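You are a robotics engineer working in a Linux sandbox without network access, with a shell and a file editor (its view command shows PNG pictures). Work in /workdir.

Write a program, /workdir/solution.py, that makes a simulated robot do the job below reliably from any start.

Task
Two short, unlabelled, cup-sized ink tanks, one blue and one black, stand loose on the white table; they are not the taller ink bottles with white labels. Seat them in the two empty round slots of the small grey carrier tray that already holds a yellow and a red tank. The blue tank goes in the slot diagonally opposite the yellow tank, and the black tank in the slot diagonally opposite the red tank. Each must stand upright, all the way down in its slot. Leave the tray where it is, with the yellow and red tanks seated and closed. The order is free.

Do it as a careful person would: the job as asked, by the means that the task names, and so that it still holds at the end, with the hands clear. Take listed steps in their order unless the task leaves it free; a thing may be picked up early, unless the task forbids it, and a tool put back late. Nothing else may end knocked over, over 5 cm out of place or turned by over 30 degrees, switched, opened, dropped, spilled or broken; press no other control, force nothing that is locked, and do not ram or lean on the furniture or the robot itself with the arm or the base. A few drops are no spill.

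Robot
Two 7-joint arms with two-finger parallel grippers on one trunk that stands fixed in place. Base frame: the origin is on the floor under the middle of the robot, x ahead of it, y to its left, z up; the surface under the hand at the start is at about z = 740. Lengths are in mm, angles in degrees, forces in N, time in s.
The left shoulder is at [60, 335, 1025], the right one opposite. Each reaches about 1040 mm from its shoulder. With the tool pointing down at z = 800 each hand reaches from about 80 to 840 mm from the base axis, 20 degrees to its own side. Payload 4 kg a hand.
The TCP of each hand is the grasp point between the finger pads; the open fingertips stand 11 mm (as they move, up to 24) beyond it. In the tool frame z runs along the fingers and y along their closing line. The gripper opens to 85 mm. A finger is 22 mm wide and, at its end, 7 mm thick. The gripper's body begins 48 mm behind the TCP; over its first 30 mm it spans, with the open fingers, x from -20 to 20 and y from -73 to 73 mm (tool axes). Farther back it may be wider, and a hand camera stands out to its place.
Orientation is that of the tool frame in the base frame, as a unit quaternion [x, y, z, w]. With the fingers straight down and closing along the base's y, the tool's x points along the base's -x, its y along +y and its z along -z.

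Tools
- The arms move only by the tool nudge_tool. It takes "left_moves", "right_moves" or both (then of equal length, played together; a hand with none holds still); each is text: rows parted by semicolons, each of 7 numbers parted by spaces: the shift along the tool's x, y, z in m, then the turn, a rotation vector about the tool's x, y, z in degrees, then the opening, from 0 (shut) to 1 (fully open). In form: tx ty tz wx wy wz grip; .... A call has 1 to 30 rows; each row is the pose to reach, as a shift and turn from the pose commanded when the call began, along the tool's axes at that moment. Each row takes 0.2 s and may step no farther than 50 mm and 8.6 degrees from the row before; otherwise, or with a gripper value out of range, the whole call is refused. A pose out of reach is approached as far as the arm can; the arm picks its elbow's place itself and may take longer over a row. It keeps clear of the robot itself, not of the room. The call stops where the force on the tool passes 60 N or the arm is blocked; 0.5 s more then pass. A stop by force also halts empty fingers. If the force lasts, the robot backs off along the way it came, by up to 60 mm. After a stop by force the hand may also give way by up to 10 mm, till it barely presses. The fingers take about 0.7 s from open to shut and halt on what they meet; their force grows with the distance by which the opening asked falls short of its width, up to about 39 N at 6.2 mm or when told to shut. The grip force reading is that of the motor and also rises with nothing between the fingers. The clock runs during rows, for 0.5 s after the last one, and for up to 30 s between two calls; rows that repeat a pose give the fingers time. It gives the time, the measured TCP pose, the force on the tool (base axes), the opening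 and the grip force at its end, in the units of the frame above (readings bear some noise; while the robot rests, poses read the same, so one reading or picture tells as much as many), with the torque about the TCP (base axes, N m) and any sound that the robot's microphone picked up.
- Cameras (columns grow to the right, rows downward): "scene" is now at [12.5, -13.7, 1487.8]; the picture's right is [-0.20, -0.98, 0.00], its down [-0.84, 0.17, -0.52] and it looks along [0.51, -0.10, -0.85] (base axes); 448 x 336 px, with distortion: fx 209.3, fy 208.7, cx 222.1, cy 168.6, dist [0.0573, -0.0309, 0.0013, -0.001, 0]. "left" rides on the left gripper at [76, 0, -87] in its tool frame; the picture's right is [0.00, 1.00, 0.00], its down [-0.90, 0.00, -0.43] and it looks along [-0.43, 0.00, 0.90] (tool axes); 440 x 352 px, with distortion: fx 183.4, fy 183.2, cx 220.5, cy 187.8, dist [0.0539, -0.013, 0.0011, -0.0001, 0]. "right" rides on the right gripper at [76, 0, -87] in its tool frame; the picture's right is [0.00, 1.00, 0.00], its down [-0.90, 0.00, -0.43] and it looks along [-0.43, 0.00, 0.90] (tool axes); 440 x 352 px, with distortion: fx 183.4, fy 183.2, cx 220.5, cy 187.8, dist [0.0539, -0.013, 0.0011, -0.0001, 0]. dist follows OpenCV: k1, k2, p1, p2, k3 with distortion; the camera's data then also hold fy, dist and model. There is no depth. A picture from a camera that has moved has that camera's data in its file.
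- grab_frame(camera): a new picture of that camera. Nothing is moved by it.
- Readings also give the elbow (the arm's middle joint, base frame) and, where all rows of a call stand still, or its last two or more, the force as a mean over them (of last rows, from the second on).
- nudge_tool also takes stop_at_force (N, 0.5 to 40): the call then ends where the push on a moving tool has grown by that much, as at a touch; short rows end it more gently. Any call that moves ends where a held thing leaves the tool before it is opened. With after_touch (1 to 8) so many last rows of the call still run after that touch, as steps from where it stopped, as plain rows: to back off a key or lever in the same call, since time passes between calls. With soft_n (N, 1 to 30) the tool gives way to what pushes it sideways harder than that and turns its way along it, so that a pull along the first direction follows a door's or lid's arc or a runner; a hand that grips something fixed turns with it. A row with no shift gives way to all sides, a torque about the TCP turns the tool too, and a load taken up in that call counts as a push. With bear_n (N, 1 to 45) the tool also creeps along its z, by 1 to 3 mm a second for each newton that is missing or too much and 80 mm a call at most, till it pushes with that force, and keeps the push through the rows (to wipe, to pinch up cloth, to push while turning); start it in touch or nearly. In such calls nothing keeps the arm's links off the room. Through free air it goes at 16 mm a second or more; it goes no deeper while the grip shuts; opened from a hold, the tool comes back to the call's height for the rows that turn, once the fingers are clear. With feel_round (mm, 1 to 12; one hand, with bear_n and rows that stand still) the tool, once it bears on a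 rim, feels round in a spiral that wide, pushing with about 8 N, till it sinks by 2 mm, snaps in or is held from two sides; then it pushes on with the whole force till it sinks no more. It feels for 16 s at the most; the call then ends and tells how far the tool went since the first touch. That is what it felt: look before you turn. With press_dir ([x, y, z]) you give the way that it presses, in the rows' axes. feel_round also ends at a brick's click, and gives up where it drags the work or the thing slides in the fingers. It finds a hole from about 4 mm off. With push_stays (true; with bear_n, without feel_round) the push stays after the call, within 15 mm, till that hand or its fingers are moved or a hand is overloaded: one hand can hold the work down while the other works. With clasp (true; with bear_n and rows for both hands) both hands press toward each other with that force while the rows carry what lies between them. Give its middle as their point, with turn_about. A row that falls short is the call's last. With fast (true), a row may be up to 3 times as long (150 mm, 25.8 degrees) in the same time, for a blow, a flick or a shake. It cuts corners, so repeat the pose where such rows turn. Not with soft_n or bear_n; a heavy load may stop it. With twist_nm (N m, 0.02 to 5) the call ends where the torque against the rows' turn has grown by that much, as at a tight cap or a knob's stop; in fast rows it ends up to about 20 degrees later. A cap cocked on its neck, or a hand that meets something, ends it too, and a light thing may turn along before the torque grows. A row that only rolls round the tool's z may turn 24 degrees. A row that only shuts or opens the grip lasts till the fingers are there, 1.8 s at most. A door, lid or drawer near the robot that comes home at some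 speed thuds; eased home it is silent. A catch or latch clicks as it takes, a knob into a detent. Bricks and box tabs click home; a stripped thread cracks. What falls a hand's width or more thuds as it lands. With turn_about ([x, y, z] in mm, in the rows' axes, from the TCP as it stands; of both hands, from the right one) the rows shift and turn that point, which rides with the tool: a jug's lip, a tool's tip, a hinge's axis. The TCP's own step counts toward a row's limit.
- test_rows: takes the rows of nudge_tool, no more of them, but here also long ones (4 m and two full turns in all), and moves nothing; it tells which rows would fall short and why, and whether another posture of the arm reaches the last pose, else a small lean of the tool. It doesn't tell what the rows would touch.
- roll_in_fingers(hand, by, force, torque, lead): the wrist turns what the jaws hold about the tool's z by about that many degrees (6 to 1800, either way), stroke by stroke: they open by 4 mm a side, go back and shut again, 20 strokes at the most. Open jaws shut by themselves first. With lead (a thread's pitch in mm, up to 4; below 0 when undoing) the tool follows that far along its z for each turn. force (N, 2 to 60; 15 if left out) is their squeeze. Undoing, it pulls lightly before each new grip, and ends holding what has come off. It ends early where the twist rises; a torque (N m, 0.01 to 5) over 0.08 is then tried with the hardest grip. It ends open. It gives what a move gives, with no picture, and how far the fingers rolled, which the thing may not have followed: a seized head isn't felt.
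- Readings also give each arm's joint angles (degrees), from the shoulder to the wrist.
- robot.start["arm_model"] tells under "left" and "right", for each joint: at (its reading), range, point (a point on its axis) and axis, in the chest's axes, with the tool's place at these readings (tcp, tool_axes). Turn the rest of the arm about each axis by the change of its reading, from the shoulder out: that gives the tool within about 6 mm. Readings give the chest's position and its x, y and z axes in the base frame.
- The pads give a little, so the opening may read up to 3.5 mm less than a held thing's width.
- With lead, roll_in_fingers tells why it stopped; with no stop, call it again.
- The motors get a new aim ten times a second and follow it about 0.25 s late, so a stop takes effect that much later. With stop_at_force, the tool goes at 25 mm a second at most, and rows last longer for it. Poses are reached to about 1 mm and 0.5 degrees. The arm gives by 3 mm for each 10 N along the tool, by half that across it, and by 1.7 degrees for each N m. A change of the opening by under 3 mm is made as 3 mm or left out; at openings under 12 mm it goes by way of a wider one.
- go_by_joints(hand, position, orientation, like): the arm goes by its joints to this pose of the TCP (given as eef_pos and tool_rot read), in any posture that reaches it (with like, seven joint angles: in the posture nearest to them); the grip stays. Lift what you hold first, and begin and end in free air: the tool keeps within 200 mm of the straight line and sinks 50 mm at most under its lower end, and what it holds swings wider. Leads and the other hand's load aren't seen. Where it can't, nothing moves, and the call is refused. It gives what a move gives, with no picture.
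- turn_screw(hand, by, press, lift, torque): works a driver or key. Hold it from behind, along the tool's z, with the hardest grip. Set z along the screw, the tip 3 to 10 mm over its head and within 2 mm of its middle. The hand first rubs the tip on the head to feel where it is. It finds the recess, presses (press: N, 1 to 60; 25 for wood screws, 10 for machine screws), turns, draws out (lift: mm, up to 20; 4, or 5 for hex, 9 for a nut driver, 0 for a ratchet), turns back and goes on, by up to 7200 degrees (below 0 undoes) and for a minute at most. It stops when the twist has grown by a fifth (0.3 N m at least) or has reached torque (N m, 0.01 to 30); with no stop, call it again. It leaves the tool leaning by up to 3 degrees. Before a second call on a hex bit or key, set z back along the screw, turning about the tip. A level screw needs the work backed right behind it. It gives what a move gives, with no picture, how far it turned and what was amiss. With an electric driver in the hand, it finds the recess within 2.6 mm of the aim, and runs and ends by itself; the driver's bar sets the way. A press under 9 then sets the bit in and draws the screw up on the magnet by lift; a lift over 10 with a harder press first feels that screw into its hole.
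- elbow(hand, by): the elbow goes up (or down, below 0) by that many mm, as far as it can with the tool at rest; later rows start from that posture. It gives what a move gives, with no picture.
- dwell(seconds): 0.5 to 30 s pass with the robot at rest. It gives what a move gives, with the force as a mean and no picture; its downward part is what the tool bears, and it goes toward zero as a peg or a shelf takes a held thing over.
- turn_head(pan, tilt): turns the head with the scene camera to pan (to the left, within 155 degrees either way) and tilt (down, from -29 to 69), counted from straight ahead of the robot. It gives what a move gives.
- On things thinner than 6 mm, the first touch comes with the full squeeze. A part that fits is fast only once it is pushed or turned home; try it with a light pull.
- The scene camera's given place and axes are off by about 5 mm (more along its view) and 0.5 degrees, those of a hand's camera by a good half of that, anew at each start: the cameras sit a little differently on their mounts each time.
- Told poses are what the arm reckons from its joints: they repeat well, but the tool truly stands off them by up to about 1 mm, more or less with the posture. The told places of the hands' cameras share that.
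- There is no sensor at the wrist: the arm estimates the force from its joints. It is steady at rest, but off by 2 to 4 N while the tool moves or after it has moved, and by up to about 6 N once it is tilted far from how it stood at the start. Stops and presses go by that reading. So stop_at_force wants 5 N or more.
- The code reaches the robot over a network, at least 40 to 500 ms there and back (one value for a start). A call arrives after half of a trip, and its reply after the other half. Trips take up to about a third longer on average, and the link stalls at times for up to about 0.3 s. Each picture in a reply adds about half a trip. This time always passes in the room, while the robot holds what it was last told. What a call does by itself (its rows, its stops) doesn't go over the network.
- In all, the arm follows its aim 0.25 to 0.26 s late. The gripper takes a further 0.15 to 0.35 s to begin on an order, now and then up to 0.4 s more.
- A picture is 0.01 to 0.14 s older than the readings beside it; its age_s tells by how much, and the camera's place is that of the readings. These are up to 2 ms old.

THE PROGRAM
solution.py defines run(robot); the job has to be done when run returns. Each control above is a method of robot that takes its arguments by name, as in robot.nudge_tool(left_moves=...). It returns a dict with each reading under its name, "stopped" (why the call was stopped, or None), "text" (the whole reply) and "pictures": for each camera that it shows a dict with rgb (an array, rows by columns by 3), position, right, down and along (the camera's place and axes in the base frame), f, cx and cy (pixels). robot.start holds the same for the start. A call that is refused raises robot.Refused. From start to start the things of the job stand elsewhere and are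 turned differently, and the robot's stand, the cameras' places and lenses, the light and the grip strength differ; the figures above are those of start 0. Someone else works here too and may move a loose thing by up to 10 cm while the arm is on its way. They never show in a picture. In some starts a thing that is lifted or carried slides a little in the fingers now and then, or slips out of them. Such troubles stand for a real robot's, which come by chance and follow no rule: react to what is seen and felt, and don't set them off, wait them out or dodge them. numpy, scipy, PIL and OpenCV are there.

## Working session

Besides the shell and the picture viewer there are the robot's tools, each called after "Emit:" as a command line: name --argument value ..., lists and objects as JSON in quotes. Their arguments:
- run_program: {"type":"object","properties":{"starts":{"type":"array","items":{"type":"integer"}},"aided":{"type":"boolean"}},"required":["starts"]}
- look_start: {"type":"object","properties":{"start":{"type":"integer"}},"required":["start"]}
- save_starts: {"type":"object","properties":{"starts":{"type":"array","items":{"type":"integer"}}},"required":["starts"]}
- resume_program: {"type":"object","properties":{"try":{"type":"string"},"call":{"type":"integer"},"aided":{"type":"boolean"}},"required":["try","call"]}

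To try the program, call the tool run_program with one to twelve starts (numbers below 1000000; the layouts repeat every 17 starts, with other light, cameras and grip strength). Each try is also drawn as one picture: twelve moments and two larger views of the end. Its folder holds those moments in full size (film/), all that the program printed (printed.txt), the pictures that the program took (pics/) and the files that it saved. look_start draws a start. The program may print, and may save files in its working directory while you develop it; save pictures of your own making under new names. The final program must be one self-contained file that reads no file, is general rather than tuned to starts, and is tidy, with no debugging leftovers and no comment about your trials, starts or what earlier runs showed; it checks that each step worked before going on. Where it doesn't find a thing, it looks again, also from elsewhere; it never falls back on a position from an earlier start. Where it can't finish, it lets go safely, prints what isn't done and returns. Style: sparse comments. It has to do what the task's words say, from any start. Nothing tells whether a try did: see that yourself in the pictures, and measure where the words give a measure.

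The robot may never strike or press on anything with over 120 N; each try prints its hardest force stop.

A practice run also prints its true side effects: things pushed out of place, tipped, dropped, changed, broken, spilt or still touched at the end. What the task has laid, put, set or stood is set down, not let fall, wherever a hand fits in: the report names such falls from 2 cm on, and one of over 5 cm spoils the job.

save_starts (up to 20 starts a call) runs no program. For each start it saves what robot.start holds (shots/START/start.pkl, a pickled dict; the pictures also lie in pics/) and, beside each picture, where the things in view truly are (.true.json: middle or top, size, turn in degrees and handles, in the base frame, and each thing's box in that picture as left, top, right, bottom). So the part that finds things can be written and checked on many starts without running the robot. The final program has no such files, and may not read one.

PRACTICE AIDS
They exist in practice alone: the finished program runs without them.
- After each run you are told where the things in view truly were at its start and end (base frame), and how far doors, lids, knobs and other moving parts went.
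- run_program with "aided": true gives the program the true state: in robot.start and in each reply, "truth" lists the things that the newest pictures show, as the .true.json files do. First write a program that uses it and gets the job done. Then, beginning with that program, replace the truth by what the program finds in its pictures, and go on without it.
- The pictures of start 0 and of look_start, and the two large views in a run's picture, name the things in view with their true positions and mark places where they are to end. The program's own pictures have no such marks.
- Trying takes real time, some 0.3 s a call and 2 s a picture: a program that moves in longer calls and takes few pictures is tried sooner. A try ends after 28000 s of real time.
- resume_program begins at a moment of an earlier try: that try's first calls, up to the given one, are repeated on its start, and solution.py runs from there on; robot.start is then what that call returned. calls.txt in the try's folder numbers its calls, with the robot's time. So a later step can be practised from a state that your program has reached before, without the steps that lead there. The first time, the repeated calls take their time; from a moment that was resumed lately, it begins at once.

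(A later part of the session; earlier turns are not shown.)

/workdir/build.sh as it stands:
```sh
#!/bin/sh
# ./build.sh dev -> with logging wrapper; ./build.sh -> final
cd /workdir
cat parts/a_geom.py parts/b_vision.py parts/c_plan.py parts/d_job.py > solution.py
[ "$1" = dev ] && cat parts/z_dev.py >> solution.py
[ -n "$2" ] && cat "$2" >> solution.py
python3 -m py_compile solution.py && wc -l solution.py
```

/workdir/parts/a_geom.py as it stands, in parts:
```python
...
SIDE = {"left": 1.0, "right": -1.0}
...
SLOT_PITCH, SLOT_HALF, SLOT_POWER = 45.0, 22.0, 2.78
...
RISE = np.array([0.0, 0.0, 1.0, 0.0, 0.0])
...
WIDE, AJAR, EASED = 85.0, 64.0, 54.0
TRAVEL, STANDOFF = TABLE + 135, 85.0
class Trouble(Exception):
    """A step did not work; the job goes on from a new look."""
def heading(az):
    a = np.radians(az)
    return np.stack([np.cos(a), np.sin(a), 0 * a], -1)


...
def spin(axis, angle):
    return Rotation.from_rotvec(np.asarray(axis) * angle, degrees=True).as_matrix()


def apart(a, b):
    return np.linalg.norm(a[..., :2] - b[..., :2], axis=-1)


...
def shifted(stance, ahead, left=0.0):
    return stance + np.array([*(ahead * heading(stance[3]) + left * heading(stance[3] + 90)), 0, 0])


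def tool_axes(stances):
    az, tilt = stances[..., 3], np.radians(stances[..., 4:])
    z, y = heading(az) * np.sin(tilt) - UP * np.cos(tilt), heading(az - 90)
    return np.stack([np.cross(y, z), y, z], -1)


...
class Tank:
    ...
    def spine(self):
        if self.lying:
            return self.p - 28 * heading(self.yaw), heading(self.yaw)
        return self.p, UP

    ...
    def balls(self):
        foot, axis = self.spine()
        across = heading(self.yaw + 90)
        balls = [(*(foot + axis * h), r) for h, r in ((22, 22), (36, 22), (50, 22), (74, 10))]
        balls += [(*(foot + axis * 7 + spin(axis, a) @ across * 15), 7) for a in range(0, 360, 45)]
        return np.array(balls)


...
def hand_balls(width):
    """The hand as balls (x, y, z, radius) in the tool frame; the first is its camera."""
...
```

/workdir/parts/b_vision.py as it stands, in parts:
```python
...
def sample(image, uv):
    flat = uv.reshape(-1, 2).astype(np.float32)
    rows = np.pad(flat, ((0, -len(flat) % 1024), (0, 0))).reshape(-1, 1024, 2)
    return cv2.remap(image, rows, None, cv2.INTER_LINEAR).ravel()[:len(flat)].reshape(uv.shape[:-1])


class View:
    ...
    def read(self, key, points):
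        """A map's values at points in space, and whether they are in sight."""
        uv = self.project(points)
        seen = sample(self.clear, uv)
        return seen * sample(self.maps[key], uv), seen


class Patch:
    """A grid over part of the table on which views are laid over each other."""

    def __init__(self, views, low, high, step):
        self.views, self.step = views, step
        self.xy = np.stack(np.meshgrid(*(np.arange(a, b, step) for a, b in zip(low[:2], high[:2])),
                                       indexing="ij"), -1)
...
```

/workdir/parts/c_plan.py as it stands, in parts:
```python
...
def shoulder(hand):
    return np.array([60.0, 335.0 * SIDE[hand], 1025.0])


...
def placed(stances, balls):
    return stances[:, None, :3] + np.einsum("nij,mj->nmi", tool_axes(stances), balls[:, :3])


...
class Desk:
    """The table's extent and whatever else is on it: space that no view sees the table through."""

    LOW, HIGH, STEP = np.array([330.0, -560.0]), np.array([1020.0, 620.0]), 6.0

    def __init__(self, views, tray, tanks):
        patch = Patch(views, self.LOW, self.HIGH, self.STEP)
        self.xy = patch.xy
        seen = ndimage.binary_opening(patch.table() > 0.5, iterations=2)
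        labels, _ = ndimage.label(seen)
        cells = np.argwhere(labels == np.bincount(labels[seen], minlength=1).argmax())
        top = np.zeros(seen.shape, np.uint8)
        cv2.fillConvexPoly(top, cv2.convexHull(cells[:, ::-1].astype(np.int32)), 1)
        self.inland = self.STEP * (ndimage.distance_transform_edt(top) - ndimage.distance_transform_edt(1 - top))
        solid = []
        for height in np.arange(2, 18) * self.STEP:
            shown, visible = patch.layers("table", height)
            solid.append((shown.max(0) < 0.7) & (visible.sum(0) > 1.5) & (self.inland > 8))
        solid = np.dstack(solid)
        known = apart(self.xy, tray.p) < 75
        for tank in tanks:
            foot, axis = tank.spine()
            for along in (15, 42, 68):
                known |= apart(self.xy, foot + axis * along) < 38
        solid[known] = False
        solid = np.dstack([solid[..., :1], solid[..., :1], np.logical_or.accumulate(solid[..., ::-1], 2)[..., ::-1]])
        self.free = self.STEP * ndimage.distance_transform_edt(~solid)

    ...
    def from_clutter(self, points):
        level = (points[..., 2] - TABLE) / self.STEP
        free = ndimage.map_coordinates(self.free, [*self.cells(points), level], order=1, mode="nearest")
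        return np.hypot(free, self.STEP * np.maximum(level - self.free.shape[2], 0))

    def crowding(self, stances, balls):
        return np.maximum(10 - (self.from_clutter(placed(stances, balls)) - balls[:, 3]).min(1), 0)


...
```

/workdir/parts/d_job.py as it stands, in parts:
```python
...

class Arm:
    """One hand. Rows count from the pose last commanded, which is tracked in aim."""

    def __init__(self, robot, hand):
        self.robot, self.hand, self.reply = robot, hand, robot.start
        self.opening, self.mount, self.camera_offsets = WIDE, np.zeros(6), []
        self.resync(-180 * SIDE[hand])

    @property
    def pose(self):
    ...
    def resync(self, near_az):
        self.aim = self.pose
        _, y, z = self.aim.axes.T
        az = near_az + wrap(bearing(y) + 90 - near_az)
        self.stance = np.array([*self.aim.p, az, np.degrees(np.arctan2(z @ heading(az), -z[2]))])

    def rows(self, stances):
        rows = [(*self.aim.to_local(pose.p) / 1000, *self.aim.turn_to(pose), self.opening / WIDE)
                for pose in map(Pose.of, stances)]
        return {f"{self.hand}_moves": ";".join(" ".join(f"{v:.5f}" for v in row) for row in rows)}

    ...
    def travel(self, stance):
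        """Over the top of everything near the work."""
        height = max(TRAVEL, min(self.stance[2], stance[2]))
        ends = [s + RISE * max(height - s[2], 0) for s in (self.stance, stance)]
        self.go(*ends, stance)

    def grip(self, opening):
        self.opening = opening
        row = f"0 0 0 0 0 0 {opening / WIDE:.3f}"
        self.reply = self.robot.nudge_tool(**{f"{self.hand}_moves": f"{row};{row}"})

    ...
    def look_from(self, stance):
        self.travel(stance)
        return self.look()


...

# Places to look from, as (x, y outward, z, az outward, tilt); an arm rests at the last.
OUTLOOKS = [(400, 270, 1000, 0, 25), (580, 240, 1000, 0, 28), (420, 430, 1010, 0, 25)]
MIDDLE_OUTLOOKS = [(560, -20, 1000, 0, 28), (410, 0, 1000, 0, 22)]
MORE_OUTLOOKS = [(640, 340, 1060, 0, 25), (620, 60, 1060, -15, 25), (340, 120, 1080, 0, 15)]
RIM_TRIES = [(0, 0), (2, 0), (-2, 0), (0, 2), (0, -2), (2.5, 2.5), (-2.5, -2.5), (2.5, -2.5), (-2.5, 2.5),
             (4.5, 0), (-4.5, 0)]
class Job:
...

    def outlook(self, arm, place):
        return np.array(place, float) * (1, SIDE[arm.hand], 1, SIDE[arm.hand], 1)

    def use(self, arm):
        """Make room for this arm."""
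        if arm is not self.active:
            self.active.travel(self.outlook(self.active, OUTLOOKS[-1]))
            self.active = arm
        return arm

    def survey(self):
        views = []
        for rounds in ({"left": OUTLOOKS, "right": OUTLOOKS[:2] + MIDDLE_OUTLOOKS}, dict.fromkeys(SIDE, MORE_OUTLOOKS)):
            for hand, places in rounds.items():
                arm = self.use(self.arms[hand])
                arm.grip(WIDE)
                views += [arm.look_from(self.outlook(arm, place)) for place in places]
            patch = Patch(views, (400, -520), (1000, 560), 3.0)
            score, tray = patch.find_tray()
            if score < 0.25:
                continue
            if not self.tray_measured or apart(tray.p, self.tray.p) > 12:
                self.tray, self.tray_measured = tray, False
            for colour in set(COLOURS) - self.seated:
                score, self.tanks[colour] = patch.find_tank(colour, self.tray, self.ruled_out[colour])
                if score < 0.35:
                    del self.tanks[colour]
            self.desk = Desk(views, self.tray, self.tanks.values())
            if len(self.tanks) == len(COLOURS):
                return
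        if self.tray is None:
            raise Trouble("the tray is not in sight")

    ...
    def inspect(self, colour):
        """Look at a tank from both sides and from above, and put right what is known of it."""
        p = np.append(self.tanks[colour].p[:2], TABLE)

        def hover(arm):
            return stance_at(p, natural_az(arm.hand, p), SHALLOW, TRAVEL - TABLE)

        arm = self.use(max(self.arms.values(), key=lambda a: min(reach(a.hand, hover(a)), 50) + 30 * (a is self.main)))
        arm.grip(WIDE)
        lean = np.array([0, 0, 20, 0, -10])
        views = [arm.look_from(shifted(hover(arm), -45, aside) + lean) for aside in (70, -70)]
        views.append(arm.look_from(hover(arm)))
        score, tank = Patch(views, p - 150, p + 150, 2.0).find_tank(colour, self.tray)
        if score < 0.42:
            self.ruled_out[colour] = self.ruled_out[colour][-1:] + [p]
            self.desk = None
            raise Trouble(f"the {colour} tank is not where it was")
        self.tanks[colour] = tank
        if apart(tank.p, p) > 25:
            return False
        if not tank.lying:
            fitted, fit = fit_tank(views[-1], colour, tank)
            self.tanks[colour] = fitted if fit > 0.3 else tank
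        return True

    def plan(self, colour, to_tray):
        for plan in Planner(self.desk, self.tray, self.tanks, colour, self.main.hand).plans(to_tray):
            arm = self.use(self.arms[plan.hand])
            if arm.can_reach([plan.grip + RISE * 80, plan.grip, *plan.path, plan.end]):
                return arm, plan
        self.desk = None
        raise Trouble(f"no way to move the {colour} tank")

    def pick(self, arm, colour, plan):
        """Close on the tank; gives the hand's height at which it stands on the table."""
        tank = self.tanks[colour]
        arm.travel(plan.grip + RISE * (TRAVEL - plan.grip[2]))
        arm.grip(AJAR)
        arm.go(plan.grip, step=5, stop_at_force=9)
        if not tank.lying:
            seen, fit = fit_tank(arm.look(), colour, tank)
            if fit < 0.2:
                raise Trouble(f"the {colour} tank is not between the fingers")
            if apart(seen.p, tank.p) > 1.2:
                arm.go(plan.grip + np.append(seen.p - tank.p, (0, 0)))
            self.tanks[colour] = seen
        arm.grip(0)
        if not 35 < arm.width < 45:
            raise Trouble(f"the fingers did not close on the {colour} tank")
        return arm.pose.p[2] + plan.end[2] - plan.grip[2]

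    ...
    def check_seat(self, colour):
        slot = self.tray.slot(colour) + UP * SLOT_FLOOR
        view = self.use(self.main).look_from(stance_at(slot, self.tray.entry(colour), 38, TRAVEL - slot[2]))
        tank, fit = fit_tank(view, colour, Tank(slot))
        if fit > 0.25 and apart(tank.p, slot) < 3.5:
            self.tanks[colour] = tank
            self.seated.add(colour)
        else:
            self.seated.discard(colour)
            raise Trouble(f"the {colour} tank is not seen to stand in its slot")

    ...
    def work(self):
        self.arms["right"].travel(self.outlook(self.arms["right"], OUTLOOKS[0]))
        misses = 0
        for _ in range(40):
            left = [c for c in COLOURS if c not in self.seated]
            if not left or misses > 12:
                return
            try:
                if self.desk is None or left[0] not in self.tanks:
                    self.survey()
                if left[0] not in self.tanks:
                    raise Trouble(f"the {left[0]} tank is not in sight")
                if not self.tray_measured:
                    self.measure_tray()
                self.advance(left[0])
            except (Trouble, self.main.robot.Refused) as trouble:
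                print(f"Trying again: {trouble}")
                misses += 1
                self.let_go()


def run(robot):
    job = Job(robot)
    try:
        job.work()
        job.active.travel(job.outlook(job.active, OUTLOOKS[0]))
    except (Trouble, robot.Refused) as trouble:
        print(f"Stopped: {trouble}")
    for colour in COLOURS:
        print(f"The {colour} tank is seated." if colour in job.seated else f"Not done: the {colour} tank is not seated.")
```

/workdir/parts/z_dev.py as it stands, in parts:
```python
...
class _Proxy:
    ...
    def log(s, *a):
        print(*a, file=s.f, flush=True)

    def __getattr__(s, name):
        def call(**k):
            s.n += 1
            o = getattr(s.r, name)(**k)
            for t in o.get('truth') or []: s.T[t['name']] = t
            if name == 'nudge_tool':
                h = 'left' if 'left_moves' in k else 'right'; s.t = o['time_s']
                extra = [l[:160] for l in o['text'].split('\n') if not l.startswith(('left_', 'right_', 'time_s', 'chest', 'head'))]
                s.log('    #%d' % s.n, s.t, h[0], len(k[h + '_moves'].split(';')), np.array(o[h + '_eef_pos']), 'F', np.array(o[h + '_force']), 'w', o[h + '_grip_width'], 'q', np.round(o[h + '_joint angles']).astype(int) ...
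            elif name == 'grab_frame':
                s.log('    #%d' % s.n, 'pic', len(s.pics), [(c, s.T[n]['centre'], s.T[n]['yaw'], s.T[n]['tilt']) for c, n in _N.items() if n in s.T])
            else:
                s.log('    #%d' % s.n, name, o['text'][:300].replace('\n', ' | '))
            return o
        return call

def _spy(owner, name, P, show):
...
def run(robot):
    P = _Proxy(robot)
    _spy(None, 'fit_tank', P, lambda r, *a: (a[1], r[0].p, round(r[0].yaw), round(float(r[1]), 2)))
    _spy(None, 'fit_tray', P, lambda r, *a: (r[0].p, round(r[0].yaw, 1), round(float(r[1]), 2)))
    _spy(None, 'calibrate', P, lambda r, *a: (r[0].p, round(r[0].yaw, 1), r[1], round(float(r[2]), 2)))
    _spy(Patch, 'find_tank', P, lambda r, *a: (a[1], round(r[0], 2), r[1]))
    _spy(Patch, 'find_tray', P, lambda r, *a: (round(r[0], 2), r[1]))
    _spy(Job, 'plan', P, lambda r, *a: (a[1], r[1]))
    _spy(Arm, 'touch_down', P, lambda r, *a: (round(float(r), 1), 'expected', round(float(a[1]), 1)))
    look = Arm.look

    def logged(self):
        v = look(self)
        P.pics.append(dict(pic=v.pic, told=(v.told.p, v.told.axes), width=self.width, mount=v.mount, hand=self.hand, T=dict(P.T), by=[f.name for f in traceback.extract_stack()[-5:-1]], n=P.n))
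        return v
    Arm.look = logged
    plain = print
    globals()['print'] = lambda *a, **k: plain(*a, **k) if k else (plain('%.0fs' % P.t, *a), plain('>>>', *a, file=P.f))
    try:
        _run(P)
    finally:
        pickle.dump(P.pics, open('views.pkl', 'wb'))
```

View /workdir/m1.png

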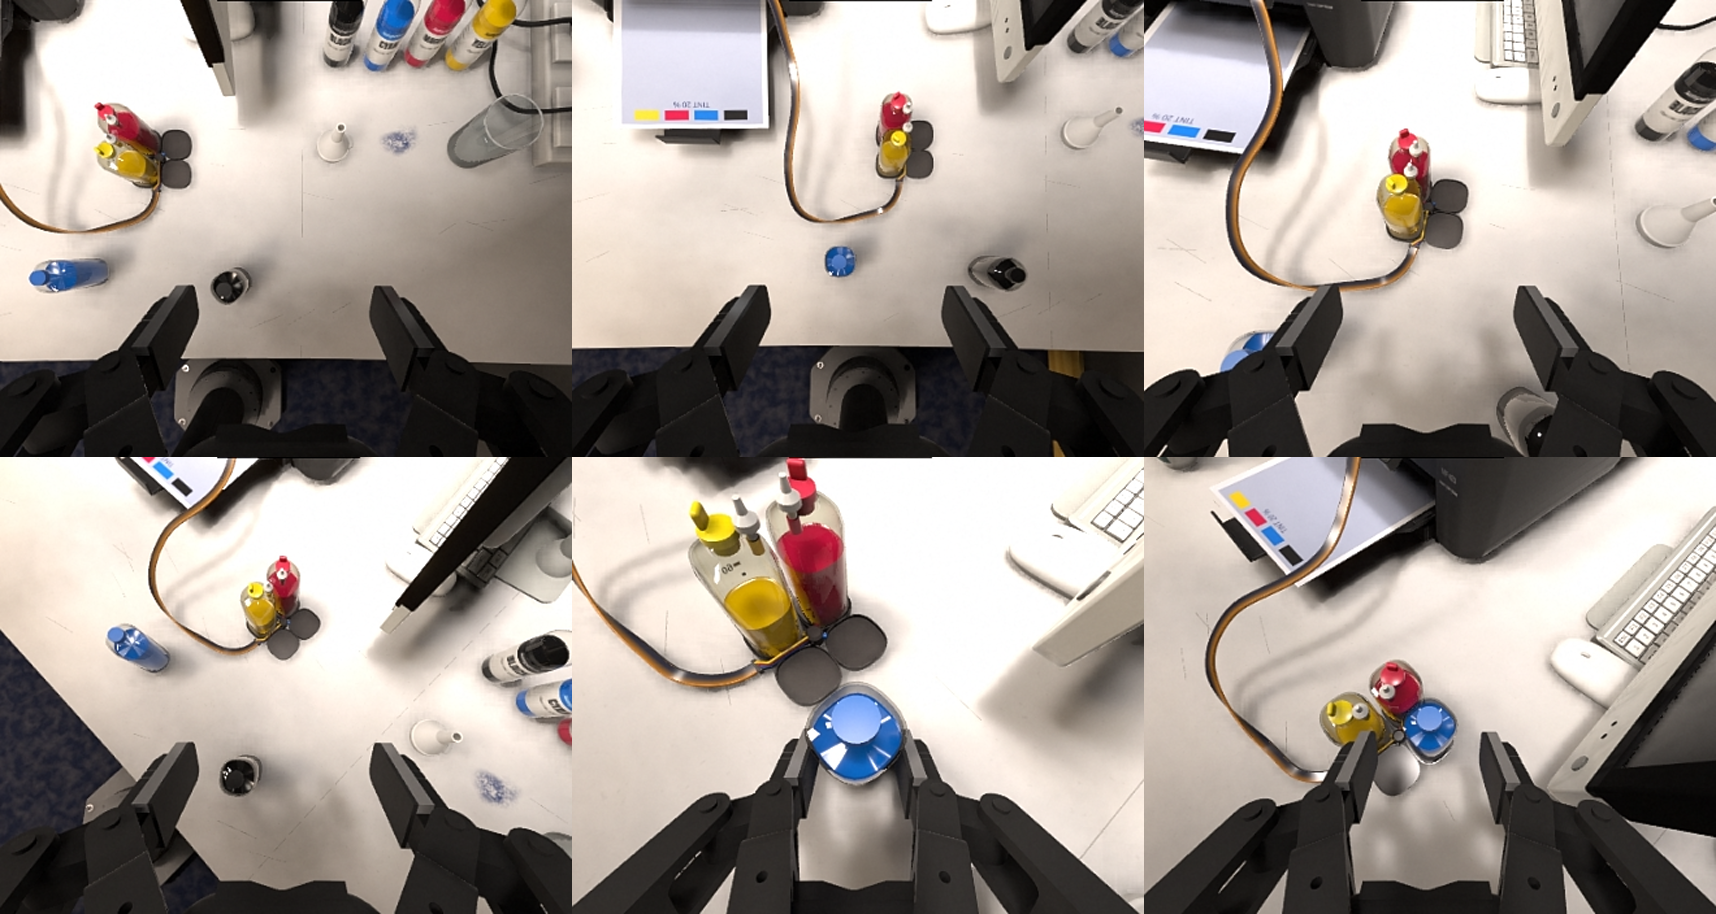

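```bash
cd /workdir
tail -n 30 runs/008_start0/calls.txt | cut -c1-150; cat > /tmp/x.py <<'E'

def run(robot):
    P = _Proxy(robot)
    def show(t,o): print(t,o['time_s'],o['right_eef_pos'],o['right_joint angles'],o['right_elbow'],o['stopped'],[l for l in o['text'].split('\n') if not l.startswith(('left_', 'right_', 'time_s', 'chest', 'head'))])
    a=Arm(P,'right'); a.resync(30); show('s',robot.start)
    a.travel(np.array([560,-100,900,25,45.])); show('t',a.reply)
    a.reply=robot.elbow(hand='right',by=300); show('e',a.reply); a.resync(20)
    a.travel(np.array([400,-270,1000,0,25.])); show('t',a.reply)
    a.reply=robot.elbow(hand='right',by=300); show('e',a.reply); a.resync(0)
    a.reply=robot.go_by_joints(hand='right',position=[450,-270,1000],orientation=list(Rotation.from_matrix(tool_axes(np.array([0,0,0,0,25.]))).as_quat()),like=[-5,1,-19,121,11,34,-23]); show('j',a.reply); a.resync(0)
    a.travel(np.array([560,-100,900,25,45.])); show('t',a.reply)
    print(robot.test_rows(**a.rows(np.array([[760,-100,900,25,45.],[1060,-100,900,25,45.]])))['text'])
    a.reply=robot.go_by_joints(hand='left',position=[450,270,1000],orientation=list(Rotation.from_matrix(tool_axes(np.array([0,0,0,0,25.]))).as_quat()),like=[-5,1,-19,121,11,34,-23]); print(a.reply['text'])
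E
./build.sh dev /tmp/x.py
```

```text
153 260.9 s nudge_tool
154 262.0 s nudge_tool
155 265.0 s nudge_tool
156 265.2 s grab_frame
157 267.9 s nudge_tool
158 268.2 s grab_frame
159 270.5 s nudge_tool
160 270.8 s grab_frame
161 272.3 s test_rows
162 275.3 s nudge_tool
163 276.8 s nudge_tool
164 278.3 s nudge_tool
165 279.6 s nudge_tool
166 281.6 s nudge_tool
167 282.8 s nudge_tool
168 285.8 s nudge_tool
169 286.1 s grab_frame
170 288.8 s nudge_tool
171 289.0 s grab_frame
172 291.3 s nudge_tool
173 291.6 s grab_frame
174 292.6 s test_rows
175 295.5 s nudge_tool
176 296.9 s nudge_tool
177 298.0 s nudge_tool
178 299.2 s nudge_tool
179 302.1 s nudge_tool
180 303.5 s nudge_tool
181 304.6 s nudge_tool
182 308.6 s nudge_tool
1070 solution.py
```

Emit:
resume_program --try "008_start0" --call 131

```text
start 0: the program ran to its end; ended at 245 s after 8 calls; force stops 0; side effects: none; picture: runs/009_start0/film.png
truly, at the start (base frame, mm): sealed cyan ink tank middle [578.0, 43.0, 782.0], turned 93.0 degrees; cyan tank seat top [772.0, -72.0, 743.0], turned -90.0 degrees; sealed black ink tank middle [564.0, -167.0, 782.0], turned 131.0 degrees; black tank seat top [727.0, -72.0, 743.0], turned -90.0 degrees; funnel middle [775.0, -315.0, 769.0], turned -70.0 degrees; yellow ink tank middle [727.0, -28.0, 782.0], turned -90.0 degrees; magenta tank stopper middle [773.0, -28.0, 825.0], turned -90.0 degrees; ink tube middle [776.0, 98.0, 821.0]; magenta ink tank middle [773.0, -28.0, 782.0], turned -90.0 degrees; ink tank holder middle [750.0, -50.0, 746.0], turned -90.0 degrees
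truly, at the end (base frame, mm): sealed cyan ink tank middle [773.0, -71.0, 785.0], turned 94.0 degrees; cyan tank seat top [773.0, -72.0, 743.0], turned -90.0 degrees; sealed black ink tank middle [564.0, -167.0, 782.0], turned 131.0 degrees; black tank seat top [728.0, -72.0, 743.0], turned -90.0 degrees; yellow tank stopper middle [727.0, -28.0, 825.0], turned -90.0 degrees; air filter middle [739.0, -38.0, 830.0], turned -90.0 degrees; yellow ink tank middle [727.0, -28.0, 782.0], turned -90.0 degrees; air filter middle [761.0, -38.0, 830.0], turned -90.0 degrees; magenta tank stopper middle [773.0, -28.0, 825.0], turned -90.0 degrees; ink tank holder middle [750.0, -50.0, 746.0], turned -90.0 degrees; magenta ink tank middle [773.0, -28.0, 782.0], turned -90.0 degrees; computer power button middle [828.0, -157.0, 826.0], slid to -0.0 (shut 0.0, open 2.0); ink tube middle [776.0, 98.0, 821.0]; funnel middle [775.0, -315.0, 769.0], turned -70.0 degrees; black bottle cap middle [915.0, -315.0, 858.0], turned -100.0 degrees; mouse button middle [959.0, -136.0, 752.0], slid to -0.0 (shut 0.0, open 1.0)
truly, parts that move: control panel turns from 0 (shut) to 72 (open) degrees: 57 at the start, 57 to 57 on the way, 57 at the end; spray bottle trigger turns from 0 (shut) to 20 (open) degrees: -0 at the start, -0 to -0 on the way, -0 at the end; output tray slides from 0 (shut) to 160 (open) mm: 160 at the start, 160 to 160 on the way, 160 at the end; mouse button slides from 0 (shut) to 1 (open) mm: -0 at the start, -0 to -0 on the way, -0 at the end; tab key slides from 0 (shut) to 2 (open) mm: -0 at the start, -0 to -0 on the way, -0 at the end; caps key slides from 0 (shut) to 2 (open) mm: -0 at the start, -0 to -0 on the way, -0 at the end; shift key slides from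 0 (shut) to 2 (open) mm: -0 at the start, -0 to -0 on the way, -0 at the end; computer power button slides from 0 (shut) to 2 (open) mm: -0 at the start, -0 to -0 on the way, -0 at the end
s 226.4 [742.0, -158.1, 895.3] [47.0, 58.3, 69.6, 87.8, 90.9, -54.8, -114.8] [313.1, -72.2, 1240.9] None ["right joints allow a turn about the tool's z of: [60.0, -290.0]"]
t 229.2 [559.2, -99.8, 900.0] [73.4, 48.9, 76.1, 127.9, 63.2, -50.7, -79.6] [161.8, -24.9, 1297.0] None ["right joints allow a turn about the tool's z of: [290.0, -290.0]"]
e 231.8 [559.9, -99.7, 900.1] [46.9, 28.8, 29.9, 127.0, 36.3, -22.5, -40.5] [205.3, -184.0, 1392.1] None ['right hand out of reach, approached as far as the arm can: row 1']
t 234.9 [399.3, -269.9, 999.6] [18.1, -7.4, 2.5, 128.5, 11.3, 35.0, -23.1] [10.0, -352.0, 1441.9] None ["right joints allow a turn about the tool's z of: [160.0, -270.0]"]
e 236.0 [399.4, -269.8, 999.5] [18.1, -7.4, 2.5, 128.5, 11.3, 35.0, -23.1] [11.1, -351.9, 1441.9] None ['right hand out of reach, approached as far as the arm can: row 1']
j 238.1 [450.2, -269.5, 999.9] [1.8, 0.1, -11.0, 121.6, 9.7, 34.3, -19.7] [59.9, -335.0, 1446.2] None []
t 241.1 [559.6, -101.0, 899.8] [45.1, 28.5, 27.9, 127.3, 34.2, -22.7, -38.1] [207.8, -190.0, 1393.0] None ["right joints allow a turn about the tool's z of: [290.0, -290.0]"]
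right hand would fall short: row 2 (row 2: joint 4 at its end (1 is at the shoulder); short by 85.0 mm and 0.0 degrees; no clear posture reaches the last pose from here)
time_s: 245.2
left_eef_pos: [450.1, 270.1, 1000.4]
left_tool_rot: [0.977, 0.001, 0.215, -0.003]
left_force: [-0.5, 0.0, -2.4]
left_ft_torque: [-0.07, -0.07, -0.06]
left_grip_width: 85.2
left_finger_force: 0.1
left_joint angles: [-13.0, 0.7, -26.1, 120.9, 10.5, 34.8, -20.4]
left_elbow: [60.9, 335.9, 1446.1]
right_eef_pos: [559.6, -101.1, 899.8]
right_tool_rot: [0.902, 0.199, 0.374, -0.084]
right_force: [-3.0, 1.0, 0.2]
right_ft_torque: [-0.07, -0.3, -0.12]
right_grip_width: 85.2
right_finger_force: 0.0
right_joint angles: [45.1, 28.4, 27.9, 127.3, 34.2, -22.7, -38.0]
right_elbow: [208.0, -191.0, 1393.0]
chest position: [-0.1, -0.1, 1024.8]
chest axes: [[1.0, 0.0, 0.0], [0.0, 1.0, 0.0], [0.0, 0.0, 1.0]]
head pan, tilt: [-11.3, 58.8]
```

```bash
cd /workdir && python3 - <<'E'
import re
def sub(f,a,b):
    s=open(f).read(); assert s.count(a)==1,(f,a,s.count(a)); open(f,'w').write(s.replace(a,b))
C='parts/c_plan.py';D='parts/d_job.py';B='parts/b_vision.py'
sub(C,'''    """The table's extent and whatever else is on it: space that no view sees the table through."""
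''','''    """The table's extent and whatever else is on it: space that no view sees the table through.

    Tall and white things escape that, so the hand also stays this side of the tray's far end."""
''')
sub(C,'''        self.xy = patch.xy
''','''        self.xy, self.far_end = patch.xy, tray.p[0] + SLOT_PITCH
''')
sub(C,'''    def crowding(self, stances, balls):
        return np.maximum(10 - (self.from_clutter(placed(stances, balls)) - balls[:, 3]).min(1), 0)
''','''    def too_far(self, stances, balls):
        return np.maximum((placed(stances, balls)[..., 0] + balls[:, 3]).max(1) - self.far_end, 0)

    def crowding(self, stances, balls):
        room = (self.from_clutter(placed(stances, balls)) - balls[:, 3]).min(1)
        return np.maximum(10 - room, 0) + 5 * self.too_far(stances, balls)

    def drawn_in(self, stance):
        return stance - np.array([self.too_far(stance[None], hand_balls(WIDE))[0], 0, 0, 0, 0])
''')
sub(D,'''    def grip(self, opening):
''','''    def rest(self):
        """Back to a plain posture before the shoulder."""
        stance = mirrored(self.hand, REST)
        if self.stance[2] < TRAVEL + 100:
            self.travel(stance)
        self.reply = self.robot.go_by_joints(hand=self.hand, position=list(stance[:3]), like=REST_JOINTS,
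                                             orientation=list(Rotation.from_matrix(tool_axes(stance)).as_quat()))
        self.resync(0)

    def raise_elbow(self):
        self.reply = self.robot.elbow(hand=self.hand, by=200)
        self.resync(self.stance[3])

    def grip(self, opening):
''')
sub(D,'''class Arm:
''','''# Stances with y and az counted outward.
REST, REST_JOINTS = (420, 430, 1010, 0, 25), [-5, 1, -19, 121, 11, 34, -23]
OUTLOOKS = [(400, 270, 1000, 0, 25), (580, 240, 1000, 0, 28)]
MIDDLE_OUTLOOKS = [(560, -20, 1000, 0, 28), (410, 0, 1000, 0, 22)]
MORE_OUTLOOKS = [(640, 340, 1060, 0, 25), (620, 60, 1060, -15, 25), (340, 120, 1080, 0, 15)]


def mirrored(hand, stance):
    return np.array(stance, float) * (1, SIDE[hand], 1, SIDE[hand], 1)


class Arm:
''')
sub(D,'''# Places to look from, as (x, y outward, z, az outward, tilt); an arm rests at the last.
OUTLOOKS = [(400, 270, 1000, 0, 25), (580, 240, 1000, 0, 28), (420, 430, 1010, 0, 25)]
MIDDLE_OUTLOOKS = [(560, -20, 1000, 0, 28), (410, 0, 1000, 0, 22)]
MORE_OUTLOOKS = [(640, 340, 1060, 0, 25), (620, 60, 1060, -15, 25), (340, 120, 1080, 0, 15)]
RIM''','RIM')
sub(D,'''    def outlook(self, arm, place):
        return np.array(place, float) * (1, SIDE[arm.hand], 1, SIDE[arm.hand], 1)

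''','')
sub(D,"self.active.travel(self.outlook(self.active, OUTLOOKS[-1]))","self.active.rest()")
sub(D,'''{"left": OUTLOOKS, "right": OUTLOOKS[:2] + MIDDLE_OUTLOOKS}''','''{"left": [REST] + OUTLOOKS, "right": OUTLOOKS + MIDDLE_OUTLOOKS}''')
sub(D,"arm.look_from(self.outlook(arm, place))","arm.look_from(mirrored(hand, place))")
sub(D,'''        lean = np.array([0, 0, 20, 0, -10])
        views = [arm.look_from(shifted(hover(arm), -45, aside) + lean) for aside in (70, -70)]
        views.append(arm.look_from(hover(arm)))
''','''        stances = [shifted(hover(arm), -45, aside) + RISE * 20 for aside in (70, -70)] + [hover(arm)]
        views = [arm.look_from(self.desk.drawn_in(stance)) for stance in stances]
        arm.raise_elbow()
''')
sub(D,'''        arm.travel(plan.grip + RISE * (TRAVEL - plan.grip[2]))
        arm.grip(AJAR)
''','''        if not arm.look_from(plan.grip + RISE * (TRAVEL - plan.grip[2])).shows(colour, tank):
            raise Trouble(f"the {colour} tank has been moved")
        arm.grip(AJAR)
''')
sub(B,'''        return seen * sample(self.maps[key], uv), seen
''','''        return seen * sample(self.maps[key], uv), seen

    def shows(self, colour, tank):
        foot, axis = tank.spine()
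        across = heading(tank.yaw + 90)
        ink = [foot + axis * h + spin(axis, a) @ across * 12 for h, a in product((20, 35, 50), range(0, 360, 30))]
        inked, seen = self.read(colour, np.array(ink))
        return inked.sum() > 0.5 * max(seen.sum(), 12)
''')
sub(D,"apart(tank.p, slot) < 3.5","apart(tank.p, slot) < 6")
sub(D,'''        self.arms["right"].travel(self.outlook(self.arms["right"], OUTLOOKS[0]))
''','''        for arm in self.arms.values():
            arm.rest()
''')
sub(D,'''        arm.grip(WIDE)

    def work''','''        arm.rest()
        arm.grip(WIDE)

    def work''')
sub(D,"job.active.travel(job.outlook(job.active, OUTLOOKS[0]))","job.active.rest()")
Z='parts/z_dev.py'
sub(Z,"'time_s', 'chest', 'head'))]","'time_s', 'chest', 'head', 'stopped', 'left joints', 'right joints'))]")
sub(Z,"o['stopped'] or ''","(o['stopped'] or '')[:75]")
sub(Z,'''            else:
                s.log('    #%d' % s.n, name, o['text'][:300].replace('\\n', ' | '))''','''            elif name == 'test_rows':
                s.log('    #%d' % s.n, name, o['text'][:300].replace('\\n', ' | '))
            else:
                h = k['hand']; s.log('    #%d' % s.n, name, h[0], np.array(o[h + '_eef_pos']), 'q', np.round(o[h + '_joint angles']).astype(int))''')
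sub(Z,"    look = Arm.look\n","    _spy(View, 'shows', P, lambda r, *a: (a[1], r))\n    look = Arm.look\n")
E
./build.sh dev
```

```text
1096 solution.py
```

Emit:
run_program --starts '[0,1,5,13]' --aided true

```text
start 0: the program ran to its end; ended at 170 s after 87 calls; force stops 0; side effects: none; picture: runs/010_start0/film.png
truly, at the start (base frame, mm): sealed cyan ink tank middle [578.0, 43.0, 782.0], turned 93.0 degrees; cyan tank seat top [772.0, -72.0, 743.0], turned -90.0 degrees; sealed black ink tank middle [564.0, -167.0, 782.0], turned 131.0 degrees; black tank seat top [727.0, -72.0, 743.0], turned -90.0 degrees; funnel middle [775.0, -315.0, 769.0], turned -70.0 degrees; yellow ink tank middle [727.0, -28.0, 782.0], turned -90.0 degrees; magenta tank stopper middle [773.0, -28.0, 825.0], turned -90.0 degrees; ink tube middle [776.0, 98.0, 821.0]; magenta ink tank middle [773.0, -28.0, 782.0], turned -90.0 degrees; ink tank holder middle [750.0, -50.0, 746.0], turned -90.0 degrees
truly, at the end (base frame, mm): sealed cyan ink tank middle [772.0, -71.0, 785.0], turned 94.0 degrees; cyan tank seat top [773.0, -72.0, 743.0], turned -90.0 degrees; sealed black ink tank middle [728.0, -72.0, 785.0], turned -174.0 degrees; black tank seat top [728.0, -72.0, 743.0], turned -90.0 degrees; spray bottle trigger middle [755.0, 587.0, 965.0], turned to -0.0 degrees (shut 0.0, open 20.0); spray bottle middle [755.0, 550.0, 875.0], turned -90.0 degrees; index card middle [650.0, 650.0, 740.0], turned -5.0 degrees; waste ink beaker middle [770.0, -515.0, 778.0], turned -90.0 degrees; funnel middle [775.0, -315.0, 769.0], turned -70.0 degrees
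truly, parts that move: spray bottle trigger turns from 0 (shut) to 20 (open) degrees: -0 at the start, -0 to -0 on the way, -0 at the end; control panel turns from 0 (shut) to 72 (open) degrees: 57 at the start, 57 to 57 on the way, 57 at the end; output tray slides from 0 (shut) to 160 (open) mm: 160 at the start, 160 to 160 on the way, 160 at the end; computer power button slides from 0 (shut) to 2 (open) mm: -0 at the start, -0 to -0 on the way, -0 at the end; mouse button slides from 0 (shut) to 1 (open) mm: -0 at the start, -0 to -0 on the way, -0 at the end
164s The blue tank is seated.
164s The black tank is seated.

start 1: the program ran to its end; ended at 192 s after 110 calls; force stops 0; side effects: none; picture: runs/010_start1/film.png
truly, at the start (base frame, mm): sealed cyan ink tank middle [543.0, 117.0, 782.0], turned -86.0 degrees; cyan tank seat top [822.0, -72.0, 743.0], turned -90.0 degrees; sealed black ink tank middle [665.0, -137.0, 782.0], turned 23.0 degrees; black tank seat top [777.0, -72.0, 743.0], turned -90.0 degrees; ink tube middle [826.0, 98.0, 821.0]; funnel middle [825.0, -315.0, 769.0], turned -70.0 degrees; yellow ink tank middle [777.0, -28.0, 782.0], turned -90.0 degrees
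truly, at the end (base frame, mm): sealed cyan ink tank middle [823.0, -72.0, 785.0], turned -78.0 degrees; cyan tank seat top [823.0, -72.0, 743.0], turned -90.0 degrees; sealed black ink tank middle [778.0, -72.0, 785.0], turned 83.0 degrees; black tank seat top [778.0, -72.0, 743.0], turned -90.0 degrees; spray bottle middle [805.0, 550.0, 875.0], turned -90.0 degrees; index card middle [700.0, 650.0, 740.0], turned -5.0 degrees
truly, parts that move: control panel turns from 0 (shut) to 72 (open) degrees: 57 at the start, 57 to 57 on the way, 57 at the end; computer power button slides from 0 (shut) to 2 (open) mm: -0 at the start, -0 to -0 on the way, -0 at the end; mouse button slides from 0 (shut) to 1 (open) mm: -0 at the start, -0 to -0 on the way, -0 at the end; output tray slides from 0 (shut) to 160 (open) mm: 160 at the start, 160 to 160 on the way, 160 at the end
185s The blue tank is seated.
185s The black tank is seated.

start 5: the program ran to its end; ended at 234 s after 124 calls; force stops 0; side effects: none; picture: runs/010_start5/film.png
truly, at the start (base frame, mm): sealed cyan ink tank middle [794.0, 245.0, 782.0], turned 66.0 degrees; cyan tank seat top [872.0, -72.0, 743.0], turned -90.0 degrees; sealed black ink tank middle [748.0, -106.0, 782.0], turned -35.0 degrees; black tank seat top [827.0, -72.0, 743.0], turned -90.0 degrees; yellow tank stopper middle [827.0, -28.0, 825.0], turned -90.0 degrees; air filter middle [839.0, -38.0, 830.0], turned -90.0 degrees; air filter middle [861.0, -38.0, 830.0], turned -90.0 degrees; yellow ink tank middle [827.0, -28.0, 782.0], turned -90.0 degrees; magenta tank stopper middle [873.0, -28.0, 825.0], turned -90.0 degrees
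truly, at the end (base frame, mm): sealed cyan ink tank middle [872.0, -72.0, 785.0], turned 74.0 degrees; cyan tank seat top [873.0, -72.0, 743.0], turned -90.0 degrees; sealed black ink tank middle [828.0, -73.0, 785.0], turned -87.0 degrees; black tank seat top [828.0, -72.0, 743.0], turned -90.0 degrees
truly, parts that move: mouse button slides from 0 (shut) to 1 (open) mm: -0 at the start, -0 to -0 on the way, -0 at the end; control panel turns from 0 (shut) to 72 (open) degrees: 57 at the start, 57 to 57 on the way, 57 at the end; computer power button slides from 0 (shut) to 2 (open) mm: -0 at the start, -0 to -0 on the way, -0 at the end; output tray slides from 0 (shut) to 160 (open) mm: 160 at the start, 160 to 160 on the way, 160 at the end; scan key slides from 0 (shut) to 1 (open) mm: -0 at the start, -0 to -0 on the way, -0 at the end; power key slides from 0 (shut) to 1 (open) mm: -0 at the start, -0 to -0 on the way, -0 at the end; stop key slides from 0 (shut) to 1 (open) mm: -0 at the start, -0 to -0 on the way, -0 at the end; back key slides from 0 (shut) to 1 (open) mm: -0 at the start, -0 to -0 on the way, -0 at the end
231s The blue tank is seated.
231s The black tank is seated.

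start 13: the program ran to its end; ended at 581 s after 303 calls; force stops 0; side effects: none; picture: runs/010_start13/film.png
truly, at the start (base frame, mm): sealed cyan ink tank middle [749.0, 89.0, 782.0], turned 122.0 degrees; cyan tank seat top [822.0, -22.0, 743.0], turned -90.0 degrees; sealed black ink tank middle [682.0, -154.0, 782.0], turned 134.0 degrees; black tank seat top [777.0, -22.0, 743.0], turned -90.0 degrees; yellow tank stopper middle [777.0, 22.0, 825.0], turned -90.0 degrees; yellow ink tank middle [777.0, 22.0, 782.0], turned -90.0 degrees; air filter middle [811.0, 12.0, 830.0], turned -90.0 degrees; magenta tank stopper middle [823.0, 22.0, 825.0], turned -90.0 degrees; ink tube middle [866.0, 136.0, 799.0]; magenta ink tank middle [823.0, 22.0, 782.0], turned -90.0 degrees; ink tank holder middle [800.0, 0.0, 746.0], turned -90.0 degrees; funnel middle [825.0, -265.0, 769.0], turned -70.0 degrees
truly, at the end (base frame, mm): sealed cyan ink tank middle [823.0, -22.0, 785.0], turned 161.0 degrees; cyan tank seat top [822.0, -22.0, 743.0], turned -90.0 degrees; sealed black ink tank middle [703.0, -99.0, 782.0], turned -174.0 degrees; black tank seat top [777.0, -22.0, 743.0], turned -90.0 degrees; spray bottle trigger middle [805.0, 636.0, 965.0], turned to -0.0 degrees (shut 0.0, open 20.0)
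truly, parts that move: spray bottle trigger turns from 0 (shut) to 20 (open) degrees: -0 at the start, -0 to -0 on the way, -0 at the end; control panel turns from 0 (shut) to 72 (open) degrees: 57 at the start, 57 to 57 on the way, 57 at the end; computer power button slides from 0 (shut) to 2 (open) mm: -0 at the start, -0 to -0 on the way, -0 at the end; mouse button slides from 0 (shut) to 1 (open) mm: -0 at the start, -0 to -0 on the way, -0 at the end; output tray slides from 0 (shut) to 160 (open) mm: 160 at the start, 160 to 160 on the way, 160 at the end; start key slides from 0 (shut) to 1 (open) mm: -0 at the start, -0 to -0 on the way, -0 at the end; feed key slides from 0 (shut) to 1 (open) mm: -0 at the start, -0 to -0 on the way, -0 at the end; ink key slides from 0 (shut) to 1 (open) mm: -0 at the start, -0 to -0 on the way, -0 at the end
219s Trying again: the black tank has been moved
250s Trying again: the black tank has been moved
279s Trying again: the black tank has been moved
308s Trying again: the black tank has been moved
336s Trying again: the black tank has been moved
365s Trying again: the black tank has been moved
394s Trying again: the black tank has been moved
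423s Trying again: the black tank has been moved
452s Trying again: the black tank has been moved
481s Trying again: the black tank has been moved
510s Trying again: the black tank has been moved
539s Trying again: the black tank has been moved
568s Trying again: the black tank has been moved
580s The blue tank is seated.
580s Not done: the black tank is not seated.
```

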